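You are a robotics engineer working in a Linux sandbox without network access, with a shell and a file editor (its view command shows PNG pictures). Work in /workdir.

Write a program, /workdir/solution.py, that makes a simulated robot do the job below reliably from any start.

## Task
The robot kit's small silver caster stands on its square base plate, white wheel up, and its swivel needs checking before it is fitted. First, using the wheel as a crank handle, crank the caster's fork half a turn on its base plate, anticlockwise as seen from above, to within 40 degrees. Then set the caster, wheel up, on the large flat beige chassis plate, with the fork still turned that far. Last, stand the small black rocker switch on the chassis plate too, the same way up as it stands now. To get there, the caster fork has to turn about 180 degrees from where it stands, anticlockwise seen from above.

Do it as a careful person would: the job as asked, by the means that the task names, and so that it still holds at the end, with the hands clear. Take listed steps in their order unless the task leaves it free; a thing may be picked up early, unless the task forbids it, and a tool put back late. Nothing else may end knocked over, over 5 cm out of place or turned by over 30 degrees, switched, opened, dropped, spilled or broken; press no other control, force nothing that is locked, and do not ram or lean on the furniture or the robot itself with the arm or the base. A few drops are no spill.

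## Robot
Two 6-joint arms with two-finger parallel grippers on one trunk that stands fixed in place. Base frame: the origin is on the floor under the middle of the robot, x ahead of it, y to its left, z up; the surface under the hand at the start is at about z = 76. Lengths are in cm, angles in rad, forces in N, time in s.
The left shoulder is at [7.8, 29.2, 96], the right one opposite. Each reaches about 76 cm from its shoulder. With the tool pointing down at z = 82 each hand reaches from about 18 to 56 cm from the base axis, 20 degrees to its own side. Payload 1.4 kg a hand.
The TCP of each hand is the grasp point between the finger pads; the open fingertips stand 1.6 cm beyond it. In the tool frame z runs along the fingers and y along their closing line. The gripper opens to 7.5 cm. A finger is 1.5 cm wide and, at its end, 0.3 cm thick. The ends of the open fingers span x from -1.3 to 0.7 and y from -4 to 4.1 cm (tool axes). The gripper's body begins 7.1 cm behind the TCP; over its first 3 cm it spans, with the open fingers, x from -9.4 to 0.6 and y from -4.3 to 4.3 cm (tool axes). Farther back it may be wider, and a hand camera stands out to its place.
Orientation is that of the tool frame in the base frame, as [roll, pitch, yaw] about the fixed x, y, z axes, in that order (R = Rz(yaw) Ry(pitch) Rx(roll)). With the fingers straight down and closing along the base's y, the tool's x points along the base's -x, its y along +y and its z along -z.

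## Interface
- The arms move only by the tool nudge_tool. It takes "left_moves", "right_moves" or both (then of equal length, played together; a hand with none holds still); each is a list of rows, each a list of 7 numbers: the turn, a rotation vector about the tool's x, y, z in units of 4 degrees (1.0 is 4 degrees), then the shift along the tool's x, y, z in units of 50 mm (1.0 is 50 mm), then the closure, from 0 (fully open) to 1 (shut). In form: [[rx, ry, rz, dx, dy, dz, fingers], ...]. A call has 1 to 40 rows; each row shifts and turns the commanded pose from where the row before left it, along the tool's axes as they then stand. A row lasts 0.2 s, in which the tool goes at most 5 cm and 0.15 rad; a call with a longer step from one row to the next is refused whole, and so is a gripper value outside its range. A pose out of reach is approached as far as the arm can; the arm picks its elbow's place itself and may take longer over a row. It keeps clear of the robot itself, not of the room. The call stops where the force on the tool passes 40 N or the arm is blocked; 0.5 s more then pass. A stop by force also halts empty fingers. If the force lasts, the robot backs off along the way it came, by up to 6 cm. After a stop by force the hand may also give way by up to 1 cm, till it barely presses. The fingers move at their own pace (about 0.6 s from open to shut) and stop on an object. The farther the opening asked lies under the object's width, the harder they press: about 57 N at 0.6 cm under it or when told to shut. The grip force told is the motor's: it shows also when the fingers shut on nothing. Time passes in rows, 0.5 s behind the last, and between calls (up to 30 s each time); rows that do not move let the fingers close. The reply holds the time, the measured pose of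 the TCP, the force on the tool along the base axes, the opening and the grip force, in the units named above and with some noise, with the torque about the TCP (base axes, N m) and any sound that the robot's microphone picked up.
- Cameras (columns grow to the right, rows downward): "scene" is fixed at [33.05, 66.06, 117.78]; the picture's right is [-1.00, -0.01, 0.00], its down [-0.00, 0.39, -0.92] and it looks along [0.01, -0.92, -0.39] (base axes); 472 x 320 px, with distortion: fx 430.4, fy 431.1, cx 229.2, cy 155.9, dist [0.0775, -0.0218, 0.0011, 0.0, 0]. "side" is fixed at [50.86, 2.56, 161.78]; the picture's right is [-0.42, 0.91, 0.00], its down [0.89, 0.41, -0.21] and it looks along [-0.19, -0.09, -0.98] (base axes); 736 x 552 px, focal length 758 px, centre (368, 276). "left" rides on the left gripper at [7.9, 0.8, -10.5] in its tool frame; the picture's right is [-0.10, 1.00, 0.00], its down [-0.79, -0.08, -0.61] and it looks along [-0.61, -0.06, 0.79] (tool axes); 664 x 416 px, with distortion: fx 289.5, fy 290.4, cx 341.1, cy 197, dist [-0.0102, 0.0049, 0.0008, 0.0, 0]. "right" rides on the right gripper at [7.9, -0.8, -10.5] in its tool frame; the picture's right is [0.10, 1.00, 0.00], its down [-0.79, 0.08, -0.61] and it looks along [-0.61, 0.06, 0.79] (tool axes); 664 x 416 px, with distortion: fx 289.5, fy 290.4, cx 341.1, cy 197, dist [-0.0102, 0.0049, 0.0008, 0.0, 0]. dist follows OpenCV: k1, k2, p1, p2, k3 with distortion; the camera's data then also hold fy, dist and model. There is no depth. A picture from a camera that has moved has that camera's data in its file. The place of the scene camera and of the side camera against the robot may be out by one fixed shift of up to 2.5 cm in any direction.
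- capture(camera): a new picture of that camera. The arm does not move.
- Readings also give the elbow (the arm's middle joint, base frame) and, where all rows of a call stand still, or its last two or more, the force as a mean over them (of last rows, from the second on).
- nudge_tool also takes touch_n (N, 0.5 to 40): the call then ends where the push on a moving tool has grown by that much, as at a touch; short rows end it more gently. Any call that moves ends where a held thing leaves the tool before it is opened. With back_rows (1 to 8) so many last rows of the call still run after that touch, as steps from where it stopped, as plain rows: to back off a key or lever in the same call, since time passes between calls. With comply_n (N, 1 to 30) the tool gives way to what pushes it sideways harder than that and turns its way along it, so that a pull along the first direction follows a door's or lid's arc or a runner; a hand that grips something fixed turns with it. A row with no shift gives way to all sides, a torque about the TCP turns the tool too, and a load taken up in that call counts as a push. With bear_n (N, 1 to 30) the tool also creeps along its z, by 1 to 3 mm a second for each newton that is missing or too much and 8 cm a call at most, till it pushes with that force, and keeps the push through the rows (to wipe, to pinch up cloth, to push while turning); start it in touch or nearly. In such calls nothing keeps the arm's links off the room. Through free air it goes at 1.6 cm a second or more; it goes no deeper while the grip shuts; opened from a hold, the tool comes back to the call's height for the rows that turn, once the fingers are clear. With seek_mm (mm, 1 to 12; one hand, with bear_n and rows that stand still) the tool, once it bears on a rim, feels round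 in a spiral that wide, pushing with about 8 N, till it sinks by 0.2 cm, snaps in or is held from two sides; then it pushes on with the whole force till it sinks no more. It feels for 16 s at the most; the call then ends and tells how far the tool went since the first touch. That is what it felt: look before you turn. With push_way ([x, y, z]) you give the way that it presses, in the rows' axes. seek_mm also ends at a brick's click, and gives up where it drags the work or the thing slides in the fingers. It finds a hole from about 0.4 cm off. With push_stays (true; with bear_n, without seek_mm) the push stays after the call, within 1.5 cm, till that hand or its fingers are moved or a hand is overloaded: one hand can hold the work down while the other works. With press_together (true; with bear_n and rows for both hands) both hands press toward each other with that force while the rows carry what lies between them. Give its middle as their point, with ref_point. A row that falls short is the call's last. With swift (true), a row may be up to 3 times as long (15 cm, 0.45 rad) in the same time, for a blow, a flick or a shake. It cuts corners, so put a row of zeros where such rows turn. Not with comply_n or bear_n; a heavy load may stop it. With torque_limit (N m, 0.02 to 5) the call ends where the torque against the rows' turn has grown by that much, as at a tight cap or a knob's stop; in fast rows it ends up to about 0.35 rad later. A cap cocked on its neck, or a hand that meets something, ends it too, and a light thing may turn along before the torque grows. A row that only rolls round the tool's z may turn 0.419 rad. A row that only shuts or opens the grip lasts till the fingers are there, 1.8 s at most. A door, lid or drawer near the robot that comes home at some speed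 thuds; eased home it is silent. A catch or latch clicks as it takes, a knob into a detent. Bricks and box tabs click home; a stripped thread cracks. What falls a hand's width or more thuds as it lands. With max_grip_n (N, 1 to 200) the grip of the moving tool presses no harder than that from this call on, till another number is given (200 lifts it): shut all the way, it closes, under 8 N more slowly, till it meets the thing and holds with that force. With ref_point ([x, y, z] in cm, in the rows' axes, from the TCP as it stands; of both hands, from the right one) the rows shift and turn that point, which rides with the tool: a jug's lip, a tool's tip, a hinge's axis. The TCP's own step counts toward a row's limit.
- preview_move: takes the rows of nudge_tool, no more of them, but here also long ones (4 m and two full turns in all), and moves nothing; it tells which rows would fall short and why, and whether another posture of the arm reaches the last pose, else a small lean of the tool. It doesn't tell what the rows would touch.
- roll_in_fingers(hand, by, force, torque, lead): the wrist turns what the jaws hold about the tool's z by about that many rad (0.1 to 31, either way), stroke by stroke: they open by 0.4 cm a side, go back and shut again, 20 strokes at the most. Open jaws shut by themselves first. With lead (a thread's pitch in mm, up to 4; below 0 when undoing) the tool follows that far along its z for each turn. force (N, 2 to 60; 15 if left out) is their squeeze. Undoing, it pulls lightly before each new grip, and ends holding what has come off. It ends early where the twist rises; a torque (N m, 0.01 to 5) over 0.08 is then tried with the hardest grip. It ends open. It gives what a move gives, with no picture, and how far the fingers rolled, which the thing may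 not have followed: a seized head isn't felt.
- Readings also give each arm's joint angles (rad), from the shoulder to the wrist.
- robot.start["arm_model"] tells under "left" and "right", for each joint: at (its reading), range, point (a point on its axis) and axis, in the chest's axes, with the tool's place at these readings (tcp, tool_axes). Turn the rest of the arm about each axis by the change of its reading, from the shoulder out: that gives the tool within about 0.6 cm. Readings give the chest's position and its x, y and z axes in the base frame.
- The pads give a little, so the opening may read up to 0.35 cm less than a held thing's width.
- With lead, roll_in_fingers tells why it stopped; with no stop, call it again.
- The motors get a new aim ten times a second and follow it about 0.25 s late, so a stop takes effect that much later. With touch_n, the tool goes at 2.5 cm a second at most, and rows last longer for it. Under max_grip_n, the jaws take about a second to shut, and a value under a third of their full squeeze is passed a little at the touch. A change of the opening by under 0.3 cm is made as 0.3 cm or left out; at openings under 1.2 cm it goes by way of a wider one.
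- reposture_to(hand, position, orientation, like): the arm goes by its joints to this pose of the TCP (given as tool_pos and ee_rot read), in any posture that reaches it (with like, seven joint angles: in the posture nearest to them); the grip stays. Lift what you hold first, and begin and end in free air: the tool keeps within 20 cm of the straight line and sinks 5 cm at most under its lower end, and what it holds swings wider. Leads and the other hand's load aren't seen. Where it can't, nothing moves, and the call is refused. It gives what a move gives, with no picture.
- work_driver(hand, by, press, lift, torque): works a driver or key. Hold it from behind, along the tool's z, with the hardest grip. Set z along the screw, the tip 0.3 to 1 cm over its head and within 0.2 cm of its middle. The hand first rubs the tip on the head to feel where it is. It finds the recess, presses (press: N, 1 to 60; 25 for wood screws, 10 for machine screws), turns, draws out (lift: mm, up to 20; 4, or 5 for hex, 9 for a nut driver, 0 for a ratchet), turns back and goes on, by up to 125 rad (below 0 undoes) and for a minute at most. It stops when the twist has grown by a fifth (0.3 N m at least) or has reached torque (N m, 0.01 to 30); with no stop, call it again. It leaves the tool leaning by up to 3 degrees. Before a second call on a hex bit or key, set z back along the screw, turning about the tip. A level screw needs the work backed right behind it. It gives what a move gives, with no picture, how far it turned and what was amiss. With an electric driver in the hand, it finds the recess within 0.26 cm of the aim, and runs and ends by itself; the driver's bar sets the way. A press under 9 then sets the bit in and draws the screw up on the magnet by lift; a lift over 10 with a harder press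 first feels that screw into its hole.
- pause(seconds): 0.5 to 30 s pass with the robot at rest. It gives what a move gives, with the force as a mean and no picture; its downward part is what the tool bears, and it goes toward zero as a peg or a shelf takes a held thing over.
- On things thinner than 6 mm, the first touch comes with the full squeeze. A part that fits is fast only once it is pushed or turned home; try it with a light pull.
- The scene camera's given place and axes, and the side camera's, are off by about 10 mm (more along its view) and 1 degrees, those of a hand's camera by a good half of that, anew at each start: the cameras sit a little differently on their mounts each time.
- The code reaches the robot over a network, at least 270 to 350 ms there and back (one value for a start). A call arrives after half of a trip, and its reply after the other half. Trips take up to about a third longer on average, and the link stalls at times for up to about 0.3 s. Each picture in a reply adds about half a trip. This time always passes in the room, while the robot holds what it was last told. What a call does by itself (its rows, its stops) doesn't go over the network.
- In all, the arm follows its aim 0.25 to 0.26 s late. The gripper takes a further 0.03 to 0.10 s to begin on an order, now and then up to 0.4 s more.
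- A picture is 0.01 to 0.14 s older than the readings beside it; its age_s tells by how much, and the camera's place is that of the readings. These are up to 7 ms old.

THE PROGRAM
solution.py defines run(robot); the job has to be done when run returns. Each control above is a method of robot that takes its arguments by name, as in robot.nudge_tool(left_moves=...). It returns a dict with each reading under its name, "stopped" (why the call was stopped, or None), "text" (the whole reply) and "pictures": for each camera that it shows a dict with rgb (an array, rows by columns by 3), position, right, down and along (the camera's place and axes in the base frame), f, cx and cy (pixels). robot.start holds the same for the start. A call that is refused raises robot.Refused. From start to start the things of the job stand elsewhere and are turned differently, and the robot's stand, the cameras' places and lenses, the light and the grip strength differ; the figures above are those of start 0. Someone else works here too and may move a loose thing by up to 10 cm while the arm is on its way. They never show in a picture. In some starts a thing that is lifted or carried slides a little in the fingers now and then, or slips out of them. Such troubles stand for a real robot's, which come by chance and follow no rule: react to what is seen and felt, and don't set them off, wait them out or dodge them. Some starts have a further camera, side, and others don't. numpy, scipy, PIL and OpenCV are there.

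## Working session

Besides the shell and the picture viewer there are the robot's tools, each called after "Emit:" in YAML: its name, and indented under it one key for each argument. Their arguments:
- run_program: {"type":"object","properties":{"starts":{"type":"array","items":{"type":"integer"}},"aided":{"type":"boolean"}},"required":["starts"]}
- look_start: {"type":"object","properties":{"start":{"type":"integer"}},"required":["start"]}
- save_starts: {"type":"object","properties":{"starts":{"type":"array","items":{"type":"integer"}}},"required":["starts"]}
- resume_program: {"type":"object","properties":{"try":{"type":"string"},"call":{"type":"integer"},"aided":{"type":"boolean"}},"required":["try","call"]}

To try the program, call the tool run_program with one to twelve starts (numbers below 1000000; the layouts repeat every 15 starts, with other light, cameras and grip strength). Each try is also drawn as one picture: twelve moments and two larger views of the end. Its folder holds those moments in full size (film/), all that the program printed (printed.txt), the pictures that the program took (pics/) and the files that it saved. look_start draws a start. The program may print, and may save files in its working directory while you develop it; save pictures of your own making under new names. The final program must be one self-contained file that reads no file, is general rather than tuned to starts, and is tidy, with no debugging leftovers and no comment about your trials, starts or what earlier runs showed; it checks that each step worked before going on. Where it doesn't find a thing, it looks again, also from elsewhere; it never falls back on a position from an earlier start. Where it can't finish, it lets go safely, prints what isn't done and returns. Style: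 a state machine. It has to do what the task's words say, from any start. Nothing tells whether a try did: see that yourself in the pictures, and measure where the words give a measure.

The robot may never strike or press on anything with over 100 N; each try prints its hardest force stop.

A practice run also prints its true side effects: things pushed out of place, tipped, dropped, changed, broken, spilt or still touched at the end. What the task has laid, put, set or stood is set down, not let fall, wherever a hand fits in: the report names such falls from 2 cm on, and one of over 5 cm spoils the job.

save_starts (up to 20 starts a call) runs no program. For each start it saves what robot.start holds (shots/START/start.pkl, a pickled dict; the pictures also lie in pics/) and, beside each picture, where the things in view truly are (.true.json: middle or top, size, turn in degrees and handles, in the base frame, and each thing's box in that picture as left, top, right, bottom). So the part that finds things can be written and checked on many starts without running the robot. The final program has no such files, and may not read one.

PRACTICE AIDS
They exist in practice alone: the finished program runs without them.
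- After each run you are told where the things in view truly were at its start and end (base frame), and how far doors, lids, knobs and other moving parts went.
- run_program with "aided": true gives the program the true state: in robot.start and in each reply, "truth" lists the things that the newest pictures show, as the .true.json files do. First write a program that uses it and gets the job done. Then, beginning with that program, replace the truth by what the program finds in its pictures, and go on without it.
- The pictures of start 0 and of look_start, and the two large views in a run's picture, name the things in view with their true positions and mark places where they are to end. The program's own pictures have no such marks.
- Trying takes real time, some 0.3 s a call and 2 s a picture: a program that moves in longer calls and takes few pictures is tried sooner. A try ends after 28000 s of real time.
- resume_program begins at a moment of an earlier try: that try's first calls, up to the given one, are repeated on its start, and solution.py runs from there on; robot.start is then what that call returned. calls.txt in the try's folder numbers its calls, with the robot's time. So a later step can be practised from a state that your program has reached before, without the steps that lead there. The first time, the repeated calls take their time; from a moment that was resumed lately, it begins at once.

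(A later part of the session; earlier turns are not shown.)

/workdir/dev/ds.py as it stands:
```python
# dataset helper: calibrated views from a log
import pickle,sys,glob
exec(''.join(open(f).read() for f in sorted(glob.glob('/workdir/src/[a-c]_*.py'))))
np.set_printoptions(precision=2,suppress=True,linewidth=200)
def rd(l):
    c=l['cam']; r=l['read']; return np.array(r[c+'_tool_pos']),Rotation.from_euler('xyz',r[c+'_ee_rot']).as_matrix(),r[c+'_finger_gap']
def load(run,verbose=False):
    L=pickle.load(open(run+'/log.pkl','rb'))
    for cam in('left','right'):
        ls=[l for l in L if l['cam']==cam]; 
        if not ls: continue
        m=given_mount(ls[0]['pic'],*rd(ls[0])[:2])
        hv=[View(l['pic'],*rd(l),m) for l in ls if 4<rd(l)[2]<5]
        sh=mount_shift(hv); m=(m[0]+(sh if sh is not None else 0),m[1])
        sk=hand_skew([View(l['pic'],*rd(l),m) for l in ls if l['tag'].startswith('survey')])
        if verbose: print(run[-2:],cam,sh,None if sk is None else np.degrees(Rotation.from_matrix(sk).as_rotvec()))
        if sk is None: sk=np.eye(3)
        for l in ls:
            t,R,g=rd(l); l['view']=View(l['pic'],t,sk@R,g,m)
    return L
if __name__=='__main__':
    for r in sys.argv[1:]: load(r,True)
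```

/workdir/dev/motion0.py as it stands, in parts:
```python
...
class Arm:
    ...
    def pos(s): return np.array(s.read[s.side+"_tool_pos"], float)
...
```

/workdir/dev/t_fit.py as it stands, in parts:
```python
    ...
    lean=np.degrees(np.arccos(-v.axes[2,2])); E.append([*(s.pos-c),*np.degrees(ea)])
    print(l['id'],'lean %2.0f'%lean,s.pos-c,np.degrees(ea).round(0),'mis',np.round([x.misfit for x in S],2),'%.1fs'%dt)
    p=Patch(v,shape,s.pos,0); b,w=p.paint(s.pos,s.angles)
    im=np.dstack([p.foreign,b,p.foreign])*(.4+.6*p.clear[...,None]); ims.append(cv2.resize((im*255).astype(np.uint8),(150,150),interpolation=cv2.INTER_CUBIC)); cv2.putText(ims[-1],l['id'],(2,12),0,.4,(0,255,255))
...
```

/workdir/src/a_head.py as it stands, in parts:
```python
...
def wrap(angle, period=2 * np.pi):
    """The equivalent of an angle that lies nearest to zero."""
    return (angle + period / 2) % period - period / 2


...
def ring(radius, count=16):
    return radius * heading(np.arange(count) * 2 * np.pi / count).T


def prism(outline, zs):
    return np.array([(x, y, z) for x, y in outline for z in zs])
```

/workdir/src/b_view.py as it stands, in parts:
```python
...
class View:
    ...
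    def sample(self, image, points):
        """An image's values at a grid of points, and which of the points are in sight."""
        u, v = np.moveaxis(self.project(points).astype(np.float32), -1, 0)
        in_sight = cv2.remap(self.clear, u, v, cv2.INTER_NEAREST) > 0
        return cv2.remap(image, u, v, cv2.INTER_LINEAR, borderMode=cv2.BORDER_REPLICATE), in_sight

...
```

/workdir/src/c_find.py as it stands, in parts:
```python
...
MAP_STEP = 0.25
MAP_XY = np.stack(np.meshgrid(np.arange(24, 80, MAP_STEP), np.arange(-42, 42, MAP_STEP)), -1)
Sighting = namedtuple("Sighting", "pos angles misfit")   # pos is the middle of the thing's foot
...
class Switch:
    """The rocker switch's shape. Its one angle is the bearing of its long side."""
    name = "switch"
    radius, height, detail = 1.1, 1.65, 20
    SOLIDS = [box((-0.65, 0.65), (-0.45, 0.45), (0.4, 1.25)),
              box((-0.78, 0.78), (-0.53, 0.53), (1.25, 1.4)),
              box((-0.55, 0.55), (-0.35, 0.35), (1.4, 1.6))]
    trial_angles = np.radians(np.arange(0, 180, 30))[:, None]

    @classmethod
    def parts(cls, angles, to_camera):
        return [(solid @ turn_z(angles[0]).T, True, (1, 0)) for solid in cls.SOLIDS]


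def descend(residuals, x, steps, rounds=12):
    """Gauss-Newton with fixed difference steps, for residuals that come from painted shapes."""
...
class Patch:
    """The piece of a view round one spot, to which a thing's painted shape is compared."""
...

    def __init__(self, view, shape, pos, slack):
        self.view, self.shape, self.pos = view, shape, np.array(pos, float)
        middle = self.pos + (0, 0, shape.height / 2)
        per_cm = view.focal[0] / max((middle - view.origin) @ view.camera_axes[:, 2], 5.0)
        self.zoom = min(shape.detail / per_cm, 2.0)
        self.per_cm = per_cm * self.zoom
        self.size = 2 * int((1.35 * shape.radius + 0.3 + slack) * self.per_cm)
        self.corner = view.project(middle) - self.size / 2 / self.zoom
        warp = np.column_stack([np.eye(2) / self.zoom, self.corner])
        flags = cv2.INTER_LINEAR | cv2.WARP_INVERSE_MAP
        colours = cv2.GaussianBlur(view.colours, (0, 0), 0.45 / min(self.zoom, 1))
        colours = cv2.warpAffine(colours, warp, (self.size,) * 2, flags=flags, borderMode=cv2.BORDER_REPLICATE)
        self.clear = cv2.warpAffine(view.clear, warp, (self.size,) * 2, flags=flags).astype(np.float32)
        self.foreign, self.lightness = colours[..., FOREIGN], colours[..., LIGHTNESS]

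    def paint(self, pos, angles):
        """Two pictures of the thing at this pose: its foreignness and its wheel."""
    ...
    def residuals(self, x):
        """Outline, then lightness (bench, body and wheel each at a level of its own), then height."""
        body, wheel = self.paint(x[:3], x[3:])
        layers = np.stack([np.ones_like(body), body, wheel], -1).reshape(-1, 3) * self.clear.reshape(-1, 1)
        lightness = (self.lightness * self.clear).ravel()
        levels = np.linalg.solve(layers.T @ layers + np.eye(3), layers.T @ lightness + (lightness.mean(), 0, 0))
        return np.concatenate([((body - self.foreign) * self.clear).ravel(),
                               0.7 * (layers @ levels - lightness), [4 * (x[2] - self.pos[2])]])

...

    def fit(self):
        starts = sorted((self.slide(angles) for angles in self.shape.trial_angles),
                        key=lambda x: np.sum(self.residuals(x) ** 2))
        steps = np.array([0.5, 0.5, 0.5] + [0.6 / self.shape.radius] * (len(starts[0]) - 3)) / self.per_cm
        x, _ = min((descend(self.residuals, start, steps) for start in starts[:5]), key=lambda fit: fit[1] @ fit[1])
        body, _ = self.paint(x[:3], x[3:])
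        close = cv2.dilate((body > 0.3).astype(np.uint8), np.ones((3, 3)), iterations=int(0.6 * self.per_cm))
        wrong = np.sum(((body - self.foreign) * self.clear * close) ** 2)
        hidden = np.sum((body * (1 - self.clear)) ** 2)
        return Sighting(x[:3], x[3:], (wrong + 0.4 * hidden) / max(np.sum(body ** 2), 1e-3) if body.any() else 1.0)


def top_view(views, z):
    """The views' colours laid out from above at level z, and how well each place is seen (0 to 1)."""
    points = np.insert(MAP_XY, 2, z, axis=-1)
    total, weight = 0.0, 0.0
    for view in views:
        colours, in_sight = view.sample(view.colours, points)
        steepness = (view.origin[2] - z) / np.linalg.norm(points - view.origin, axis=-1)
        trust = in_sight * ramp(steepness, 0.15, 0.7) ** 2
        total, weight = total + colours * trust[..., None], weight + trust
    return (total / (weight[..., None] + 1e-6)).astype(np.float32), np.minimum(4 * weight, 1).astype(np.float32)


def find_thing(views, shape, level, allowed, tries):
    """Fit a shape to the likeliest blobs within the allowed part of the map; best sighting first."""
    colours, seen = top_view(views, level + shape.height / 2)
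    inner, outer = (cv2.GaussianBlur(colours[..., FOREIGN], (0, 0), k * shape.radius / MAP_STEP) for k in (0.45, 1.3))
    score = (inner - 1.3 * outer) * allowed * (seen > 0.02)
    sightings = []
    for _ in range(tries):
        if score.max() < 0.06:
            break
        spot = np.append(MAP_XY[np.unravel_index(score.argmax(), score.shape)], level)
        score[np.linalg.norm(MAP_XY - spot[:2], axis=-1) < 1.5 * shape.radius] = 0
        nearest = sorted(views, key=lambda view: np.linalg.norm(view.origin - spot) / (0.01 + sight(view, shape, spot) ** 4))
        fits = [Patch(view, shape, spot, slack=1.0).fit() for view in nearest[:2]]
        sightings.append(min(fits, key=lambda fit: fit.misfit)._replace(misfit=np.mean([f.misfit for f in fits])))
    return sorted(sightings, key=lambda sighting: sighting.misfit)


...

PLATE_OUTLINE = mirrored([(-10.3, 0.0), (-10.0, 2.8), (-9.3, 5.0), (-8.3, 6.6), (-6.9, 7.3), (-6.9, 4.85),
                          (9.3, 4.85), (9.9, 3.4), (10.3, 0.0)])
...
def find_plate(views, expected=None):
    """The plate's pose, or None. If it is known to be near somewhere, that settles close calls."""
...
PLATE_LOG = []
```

View /workdir/v/a.png

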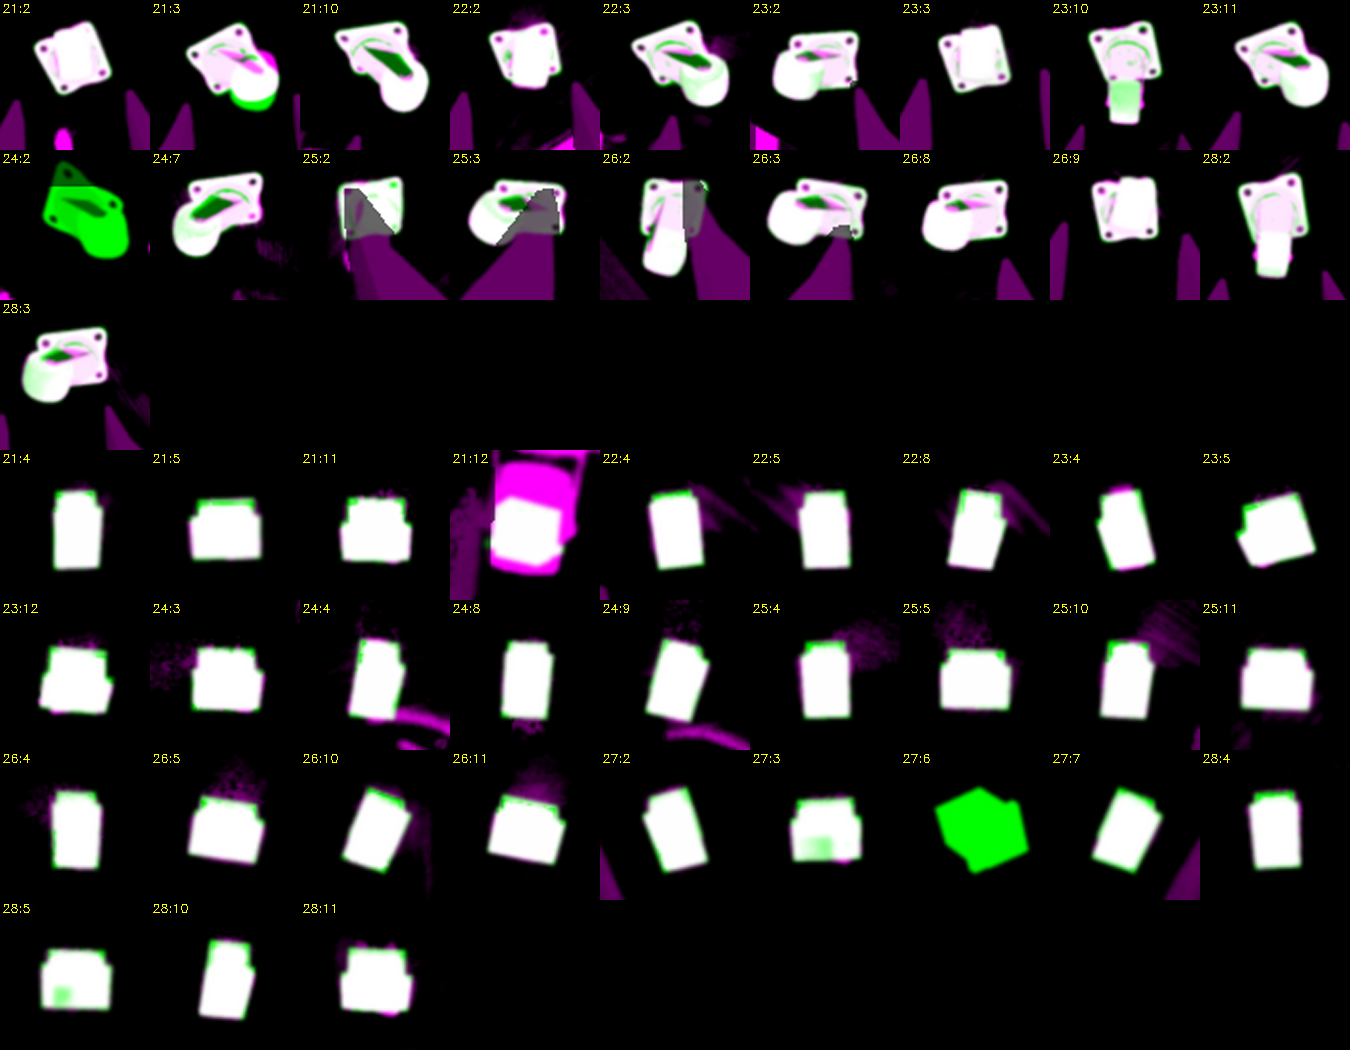

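```bash
cd /workdir; python - <<'E'
s=open('src/c_find.py').read()
a=s.index('    def fit(self):'); b=s.index('def top_view')
s=s[:a]+'''    def refine(self, x):
        steps = np.array([0.5] * 3 + [0.6 / self.shape.radius] * (len(x) - 3)) / self.per_cm
        return descend(self.residuals, x, steps)

    def misfit(self, x):
        """What is wrong or hidden in and near the painted thing, as a share of its area."""
        body, _ = self.paint(x[:3], x[3:])
        close = cv2.dilate((body > 0.3).astype(np.uint8), np.ones((3, 3)), iterations=int(0.6 * self.per_cm))
        wrong = np.sum(((body - self.foreign) * self.clear * close) ** 2)
        return (wrong + 0.4 * np.sum((body * (1 - self.clear)) ** 2) + 1) / (np.sum(body ** 2) + 1)


def fit_shape(view, shape, spot):
    """The pose near a spot in which the shape best explains the view."""
    patch = Patch(view, shape, spot, spot[2], slack=1.0)
    starts = sorted(map(patch.slide, shape.trial_angles), key=lambda x: np.sum(patch.residuals(x) ** 2))
    x, _ = min(map(patch.refine, starts[:5]), key=lambda fit: fit[1] @ fit[1])
    x, _ = Patch(view, shape, x[:3], spot[2], slack=0.3).refine(x)
    return Sighting(x[:3], x[3:], Patch(view, shape, x[:3], spot[2], slack=0.3).misfit(x))


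'''+s[b:]
s=s.replace('''def __init__(self, view, shape, pos, slack):
        self.view, self.shape, self.pos = view, shape, np.array(pos, float)''','''def __init__(self, view, shape, pos, level, slack):
        self.view, self.shape, self.pos, self.level = view, shape, pos, level''')
s=s.replace('[4 * (x[2] - self.pos[2])]','[4 * (x[2] - self.level)]')
s=s.replace('[Patch(view, shape, spot, slack=1.0).fit() for view in nearest[:2]]','[fit_shape(view, shape, spot) for view in nearest[:2]]')
s=s.replace('box((-0.65, 0.65), (-0.45, 0.45), (0.4, 1.25))','box((-0.62, 0.62), (-0.41, 0.41), (0.47, 1.25))').replace('box((-0.78, 0.78), (-0.53, 0.53)','box((-0.77, 0.77), (-0.52, 0.52)')
open('src/c_find.py','w').write(s)
E
sed -i 's/Patch(v,shape,s.pos,0)/Patch(v,shape,s.pos,76,0)/' dev/t_fit.py
python dev/t_fit.py c | awk 'NR==2||NR==10||NR==12||NR==20'; python dev/t_fit.py s | tail -1
cat > dev/t_surv.py <<'E'
import sys,time; sys.path.insert(0,'dev')
from ds import *
D=pickle.load(open('dev/D.pkl','rb'))
for run in sorted({l['run'] for l in D}):
    ls=[l for l in D if l['run']==run and l['tag'].startswith('survey')]
    if run[-2:] in('25','26'): ls=ls[:2]
    V=[l['view'] for l in ls]; T={}
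    for l in ls: T.update(l['truth'])
    out=[run[-2:]]; t0=time.time()
    reach=np.min([np.linalg.norm(MAP_XY-b,axis=-1) for b in((6,30),(6,-30))],0)
    for shape,nm,r in((Caster,'caster',68),(Switch,'rocker switch',64)):
        t=T[nm]; c=np.array([*t['centre'][:2],76.]); S=find_thing(V,shape,76.,reach<r,5); s=S[0]
        if shape is Caster: ax=T['caster wheel']['axis']; d=np.array(T['caster wheel']['centre'])-c; al=np.arctan2(d[1],d[0]); al+=wrap(np.arctan2(ax[0],-ax[1])-al,np.pi); ea=[wrap(s.angles[0]-al),wrap(s.angles[1]-np.radians(t['yaw']),np.pi)]
        else: ea=[wrap(s.angles[0]-np.radians(t['yaw']),np.pi)]
        out+=[(s.pos-c).round(1),np.degrees(ea).round(0),np.round([x.misfit for x in S[:2]],2),'|']
    p=find_plate(V); t=T['chassis plate']
    out+=[None if p is None else (*(p.xy-t['centre'][:2]).round(1).tolist(),round(np.degrees(wrap(p.yaw-np.radians(t['yaw']))))),np.array(PLATE_LOG[-1]),'%.0fs'%(time.time()-t0)]
    print(*out)
for l in D:
    if l['tag'] in('chassis plate','touch'):
        p=find_plate([l['view']]); t=l['truth']['chassis plate']
        print(l['id'],None if p is None else (*(p.xy-t['centre'][:2]).round(1).tolist(),round(np.degrees(wrap(p.yaw-np.radians(t['yaw']))))),np.array(PLATE_LOG[-1]),end='; ')
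E
python dev/t_surv.py
```

```text
21:3 lean  4 [ 0.13  0.43 -0.11] [-1.  1.] mis [0.03 0.03] 0.8s
24:2 lean 17 [-0.2   0.19  0.  ] [3. 1.] mis [0.03 0.94] 0.8s
25:2 lean  1 [-0.39 -0.17  0.04] [-155.   -0.] mis [0.19 0.25] 0.8s
[-0.05 -0.01  0.04 -0.07 -0.13] [0.18 0.3  0.11 1.92 0.84]
[-0.08  0.2   0.04  0.47] [0.22 0.42 0.15 1.82]
21 [ 0.   1.4 -0.1] [1. 1.] [0.04 0.35] | [16.2 23.4  0.1] [-32.] [0.54 0.62] | (-0.0, -1.0, 0) [0.63 1.  ] 5s
22 [-2.4 -2.5  0.3] [  1. -88.] [0.2  0.36] | [28.3 18.3  0.1] [49.] [0.3  0.45] | (-0.8, 0.9, -1) [0.64 1.  ] 5s
23 [-0.5  0.9  0. ] [-2.  0.] [0.03 0.35] | [11.  28.7  0.1] [-24.] [0.24 0.28] | (-0.9, 0.7, -1) [0.74 1.  ] 5s
24 [-0.7  0.9  0.2] [2. 1.] [0.03 0.37] | [24.6 37.7 -0.7] [-52.] [0.22 0.62] | (-0.5, -0.6, 0) [0.71 1.  ] 4s
25 [-0.4 -0.2  0.1] [5. 0.] [0.1  0.36] | [-0.4 -0.2 -0.1] [-1.] [0.04 0.32] | (-0.6, -0.4, -1) [0.86 1.  ] 5s
26 [-0.   0.6 -0.2] [0. 0.] [0.02 0.31] | [ 0.   0.3 -0.1] [1.] [0.03 0.33] | (0.1, 0.3, 0) [0.86 1.  ] 5s
27 [-2.9  1.3 -0. ] [-3. -0.] [0.18 0.3 ] | [-1.   0.8 -0.3] [18.] [0.12 0.45] | (-1.4, 0.8, -2) [0.74 0.99] 5s
28 [ 0.  -0.2 -0.1] [ 3. -1.] [0.04 0.32] | [-0.1 -0.  -0.3] [-2.] [0.04 0.22] | (-0.5, 0.3, 0) [0.78 0.99] 5s
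30 [-0.3  0.5  0. ] [3. 0.] [0.04 0.38] | [-0.4  0.4 -0.1] [-2.] [0.05 0.3 ] | (-0.1, 0.2, 0) [0.7 1. ] 5s
31 [-0.6  0.1 -0.4] [4. 1.] [0.04 0.34] | [ 0.5  0.2 -0.6] [1.] [0.04 0.45] | (0.2, 0.1, 1) [0.69 1.  ] 5s
32 [ 0.5 -1.2 -0.4] [-13.  -1.] [0.05 0.35] | [ 0.5 -0.2 -0.1] [-3.] [0.05 0.62] | (-0.7, -0.7, -1) [0.62 1.  ] 7s
33 [ 0.3  0.  -0.1] [ 4. -1.] [0.04 0.36] | [ 0.5  0.1 -0.3] [-7.] [0.09 0.27] | (0.2, 0.1, 0) [0.73 1.  ] 5s
34 [-0.1  1.3  0.3] [2. 1.] [0.05 0.36] | [-21.6  14.7   0.4] [-47.] [0.39 0.43] | (0.6, 0.4, 1) [0.67 1.  ] 6s
35 [0.4 0.8 0.3] [-1.  2.] [0.03 0.35] | [ 0.5  1.2 -0.3] [1.] [0.03 0.25] | (0.5, 0.2, 1) [0.74 1.  ] 5s
42 [ 0.2  0.3 -0.2] [-7.  1.] [0.1  0.57] | [-0.   0.5 -0.3] [3.] [0.03 0.4 ] | (-0.4, 0.5, 2) [0.76 1.  ] 6s
44 [ 0.3 -0.1 -0. ] [ 1. -0.] [0.06 0.59] | [ 0.3 -0.5 -0.2] [-1.] [0.05 0.7 ] | (-0.5, -0.3, -1) [0.75 1.  ] 5s
21:6 (-0.0, 1.9, 5) [0.48 0.63]; 21:7 (0.8, -0.3, 7) [0.18 0.26]; 21:13 (0.2, -0.2, -4) [0.52 0.58]; 21:14 (0.2, 1.2, 179) [0.41 0.48]; 22:9 (0.2, 0.1, 1) [0.67 0.8 ]; 22:10 (0.2, 0.1, -1) [0.64 0.81]; 23:6 (0.1, -0.7, 0) [0.72 0.89]; 23:7 (0.1, -0.7, 0) [0.63 0.79]; 23:13 (-0.4, 0.4, -1) [0.73 0.88]; 23:14 (-0.4, 0.2, 0) [0.68 0.86]; 24:10 (0.0, -0.1, 0) [0.69 0.84]; 24:11 (-0.2, -0.3, 0) [0.67 0.85]; 25:6 (-0.1, -1.4, 0) [0.55 0.72]; 25:7 (0.0, -1.2, 0) [0.33 0.52]; 25:12 (0.0, 0.6, 1) [0.59 0.69]; 25:13 (0.0, 0.6, 1) [0.47 0.56]; 26:12 (-0.1, 0.3, 2) [0.52 0.61]; 26:13 (-0.1, 0.1, 2) [0.43 0.5 ]; 27:8 (0.1, 0.2, -1) [0.71 0.85]; 27:9 (0.0, -0.1, -1) [0.64 0.8 ]; 28:6 (0.9, -2.1, -1) [0.52 0.64]; 28:7 None [0.23 0.43]; 28:12 (-0.3, 0.6, 0) [0.53 0.6 ]; 28:13 (-0.0, 0.1, 1) [0.42 0.52]; 
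```

```bash
cd /workdir; python - <<'E'
s=open('src/c_find.py').read()
a=s.index('def find_thing'); b=s.index('PLATE_OUTLINE')
s=s[:a]+'''def blob_map(views, shape, level):
    """How much each place of the map looks like a lone thing of the shape's size."""
    spread = np.ones((2 * int(0.8 / MAP_STEP) + 1,) * 2) if len(views) > 1 else np.ones((1, 1))
    total, weight = 0.0, 0.3
    for view in views:
        colours, seen = top_view([view], level + shape.height / 2)
        inner, outer = (cv2.GaussianBlur(colours[..., FOREIGN] * (seen > 0), (0, 0), size / MAP_STEP)
                        for size in (0.45 * shape.radius, shape.radius + 0.8))
        seen = cv2.erode(np.sqrt(seen), spread)
        total, weight = total + cv2.dilate(inner - 1.5 * outer, spread) * seen, weight + seen
    return cv2.GaussianBlur(total / weight, (0, 0), 0.4 / MAP_STEP)


def sight(view, shape, pos):
    """The share of the room round a thing that a view shows."""
    points = pos + prism(np.vstack([ring(shape.radius + 0.5), ring(shape.radius / 2)]), (0, shape.height))
    return view.sample(view.clear, points[None])[1].mean()


def find_thing(views, shape, level, allowed, tries):
    """Fit a shape to the likeliest blobs in the allowed part of the map; the best sighting or None."""
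    score = blob_map(views, shape, level) * allowed
    sightings = []
    while len(sightings) < tries and score.max() > 0.02 and all(s.misfit > 0.08 for s in sightings):
        spot = np.append(MAP_XY[np.unravel_index(score.argmax(), score.shape)], level)
        score[np.linalg.norm(MAP_XY - spot[:2], axis=-1) < shape.radius + 1.0] = 0
        best_views = sorted(views, key=lambda v: np.linalg.norm(v.origin - spot) / (0.01 + sight(v, shape, spot) ** 4))
        fits = sorted((fit_shape(view, shape, spot) for view in best_views[:3]), key=lambda fit: fit.misfit)
        sightings.append(fits[0]._replace(misfit=np.mean([fit.misfit for fit in fits[:2]])))
    FIND_LOG.append([s.misfit for s in sightings])
    return min(sightings, key=lambda sighting: sighting.misfit, default=None)

FIND_LOG = []


'''+s[b:]
s=s.replace('slack=1.0)','slack=1.3)')
open('src/c_find.py','w').write(s)
s=open('dev/t_surv.py').read()
s=s.replace("S=find_thing(V,shape,76.,reach<r,5); s=S[0]","s=find_thing(V,shape,76.,reach<r,8)").replace("np.round([x.misfit for x in S[:2]],2)","np.round(FIND_LOG[-1],2)")
s=s[:s.index('for l in D:\n    if')].replace("    p=find_plate","    print(*out); continue\n    p=find_plate")
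open('dev/t_surv.py','w').write(s)
s=open('dev/t_fit.py').read()
s=s.replace("s=S[0]","s=S").replace("np.round([x.misfit for x in S],2)","np.round(FIND_LOG[-1],2)")
open('dev/t_fit.py','w').write(s)
E
python dev/t_surv.py; python dev/t_fit.py c | awk '{ if (length($0)>0) print }' | grep -E "mis \[0\.[1-9]|none"; python dev/t_fit.py s | grep -E "mis \[(0\.[1-9]|1)|none"
```

```text
21 [ 0.1  1.4 -0.1] [0. 1.] [0.04] | [ 0.5  1.9 -0. ] [2.] [0.06] |
22 [-1.   0.7  0.2] [-6.  0.] [0.42 0.06] | [28.2 18.2  0.1] [47.] [0.41 0.61 0.73 0.27 0.54 0.4  0.41 0.72] |
23 [-0.6  0.9  0.1] [-3.  0.] [0.03] | [10.5 29.3  0. ] [-20.] [0.19 0.72 0.38 1.26 1.03 2.18 0.71 1.04] |
24 [-0.7  0.9  0.3] [2. 0.] [0.03] | [-0.3  1.1  0.1] [-2.] [0.04] |
25 [-0.4 -0.2 -0. ] [4. 0.] [0.59 0.1  0.33 0.46 0.69 0.1  0.36 1.05] | [-0.4 -0.2 -0.1] [-1.] [0.04] |
26 [-0.   0.5 -0.1] [ 0. -0.] [0.02] | [ 0.   0.3 -0.1] [2.] [0.03] |
27 [-2.6  1.3 -0.2] [-0.  5.] [0.58 0.18 0.31 0.4  0.51 0.38 0.32 0.37] | [-0.7  1.  -0.2] [9.] [0.1  0.53 0.51 0.6  0.38 0.59 0.53 0.44] |
28 [-1.   0.1  0.3] [2. 2.] [0.04] | [-0.4  0.3 -0.3] [1.] [0.04] |
30 [-0.3  0.5  0. ] [2. 0.] [0.04] | [-0.4  0.4 -0.2] [-1.] [0.04] |
31 [-0.6  0.1 -0.4] [ 4. -0.] [0.04] | [-0.2  0.  -0.4] [3.] [0.03] |
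32 [ 0.4 -1.3 -0.2] [-9. -1.] [0.05] | [ 0.6 -0.2 -0.2] [-3.] [0.05] |
33 [ 0.3  0.1 -0. ] [ 3. -1.] [0.04] | [ 0.4  0.2 -0.4] [2.] [0.27 0.07] |
34 [-0.1  1.3  0.3] [1. 1.] [0.04] | [-0.3 -0.4  0.1] [2.] [0.26 0.03] |
35 [0.4 0.8 0.3] [-2.  2.] [0.03] | [ 0.4  1.2 -0.2] [2.] [0.03] |
42 [-0.1  0.1  0. ] [-3.  1.] [0.37 0.1  0.83 0.36 0.31 0.57 0.1  0.3 ] | [-0.   0.5 -0.3] [3.] [0.03] |
44 [ 0.3 -0.1 -0. ] [ 1. -0.] [0.04] | [ 0.2 -0.5 -0.1] [-1.] [0.04] |
25:2 lean  1 [12.57 -2.62 -0.36] [141. -44.] mis [0.25 0.26] 0.7s
25:3 lean  1 [-0.14 -0.32  0.1 ] [ 2. -1.] mis [0.17 0.45] 0.8s
26:2 lean  2 [ 0.17  0.08 -0.05] [ 2. -1.] mis [0.1 0.6] 1.1s
21:4 lean  9 [0.04 0.76 0.07] [2.] mis [1.26 0.01] 0.3s
21:12 lean 41 [-0.69  6.78  1.13] [67.] mis [1.31 1.07] 0.3s
24:4 lean 17 [-0.12  0.54  0.17] [7.] mis [0.12 1.22] 0.3s
25:5 lean  1 [-0.43 -0.08  0.27] [-1.] mis [0.84 0.03] 0.4s
```

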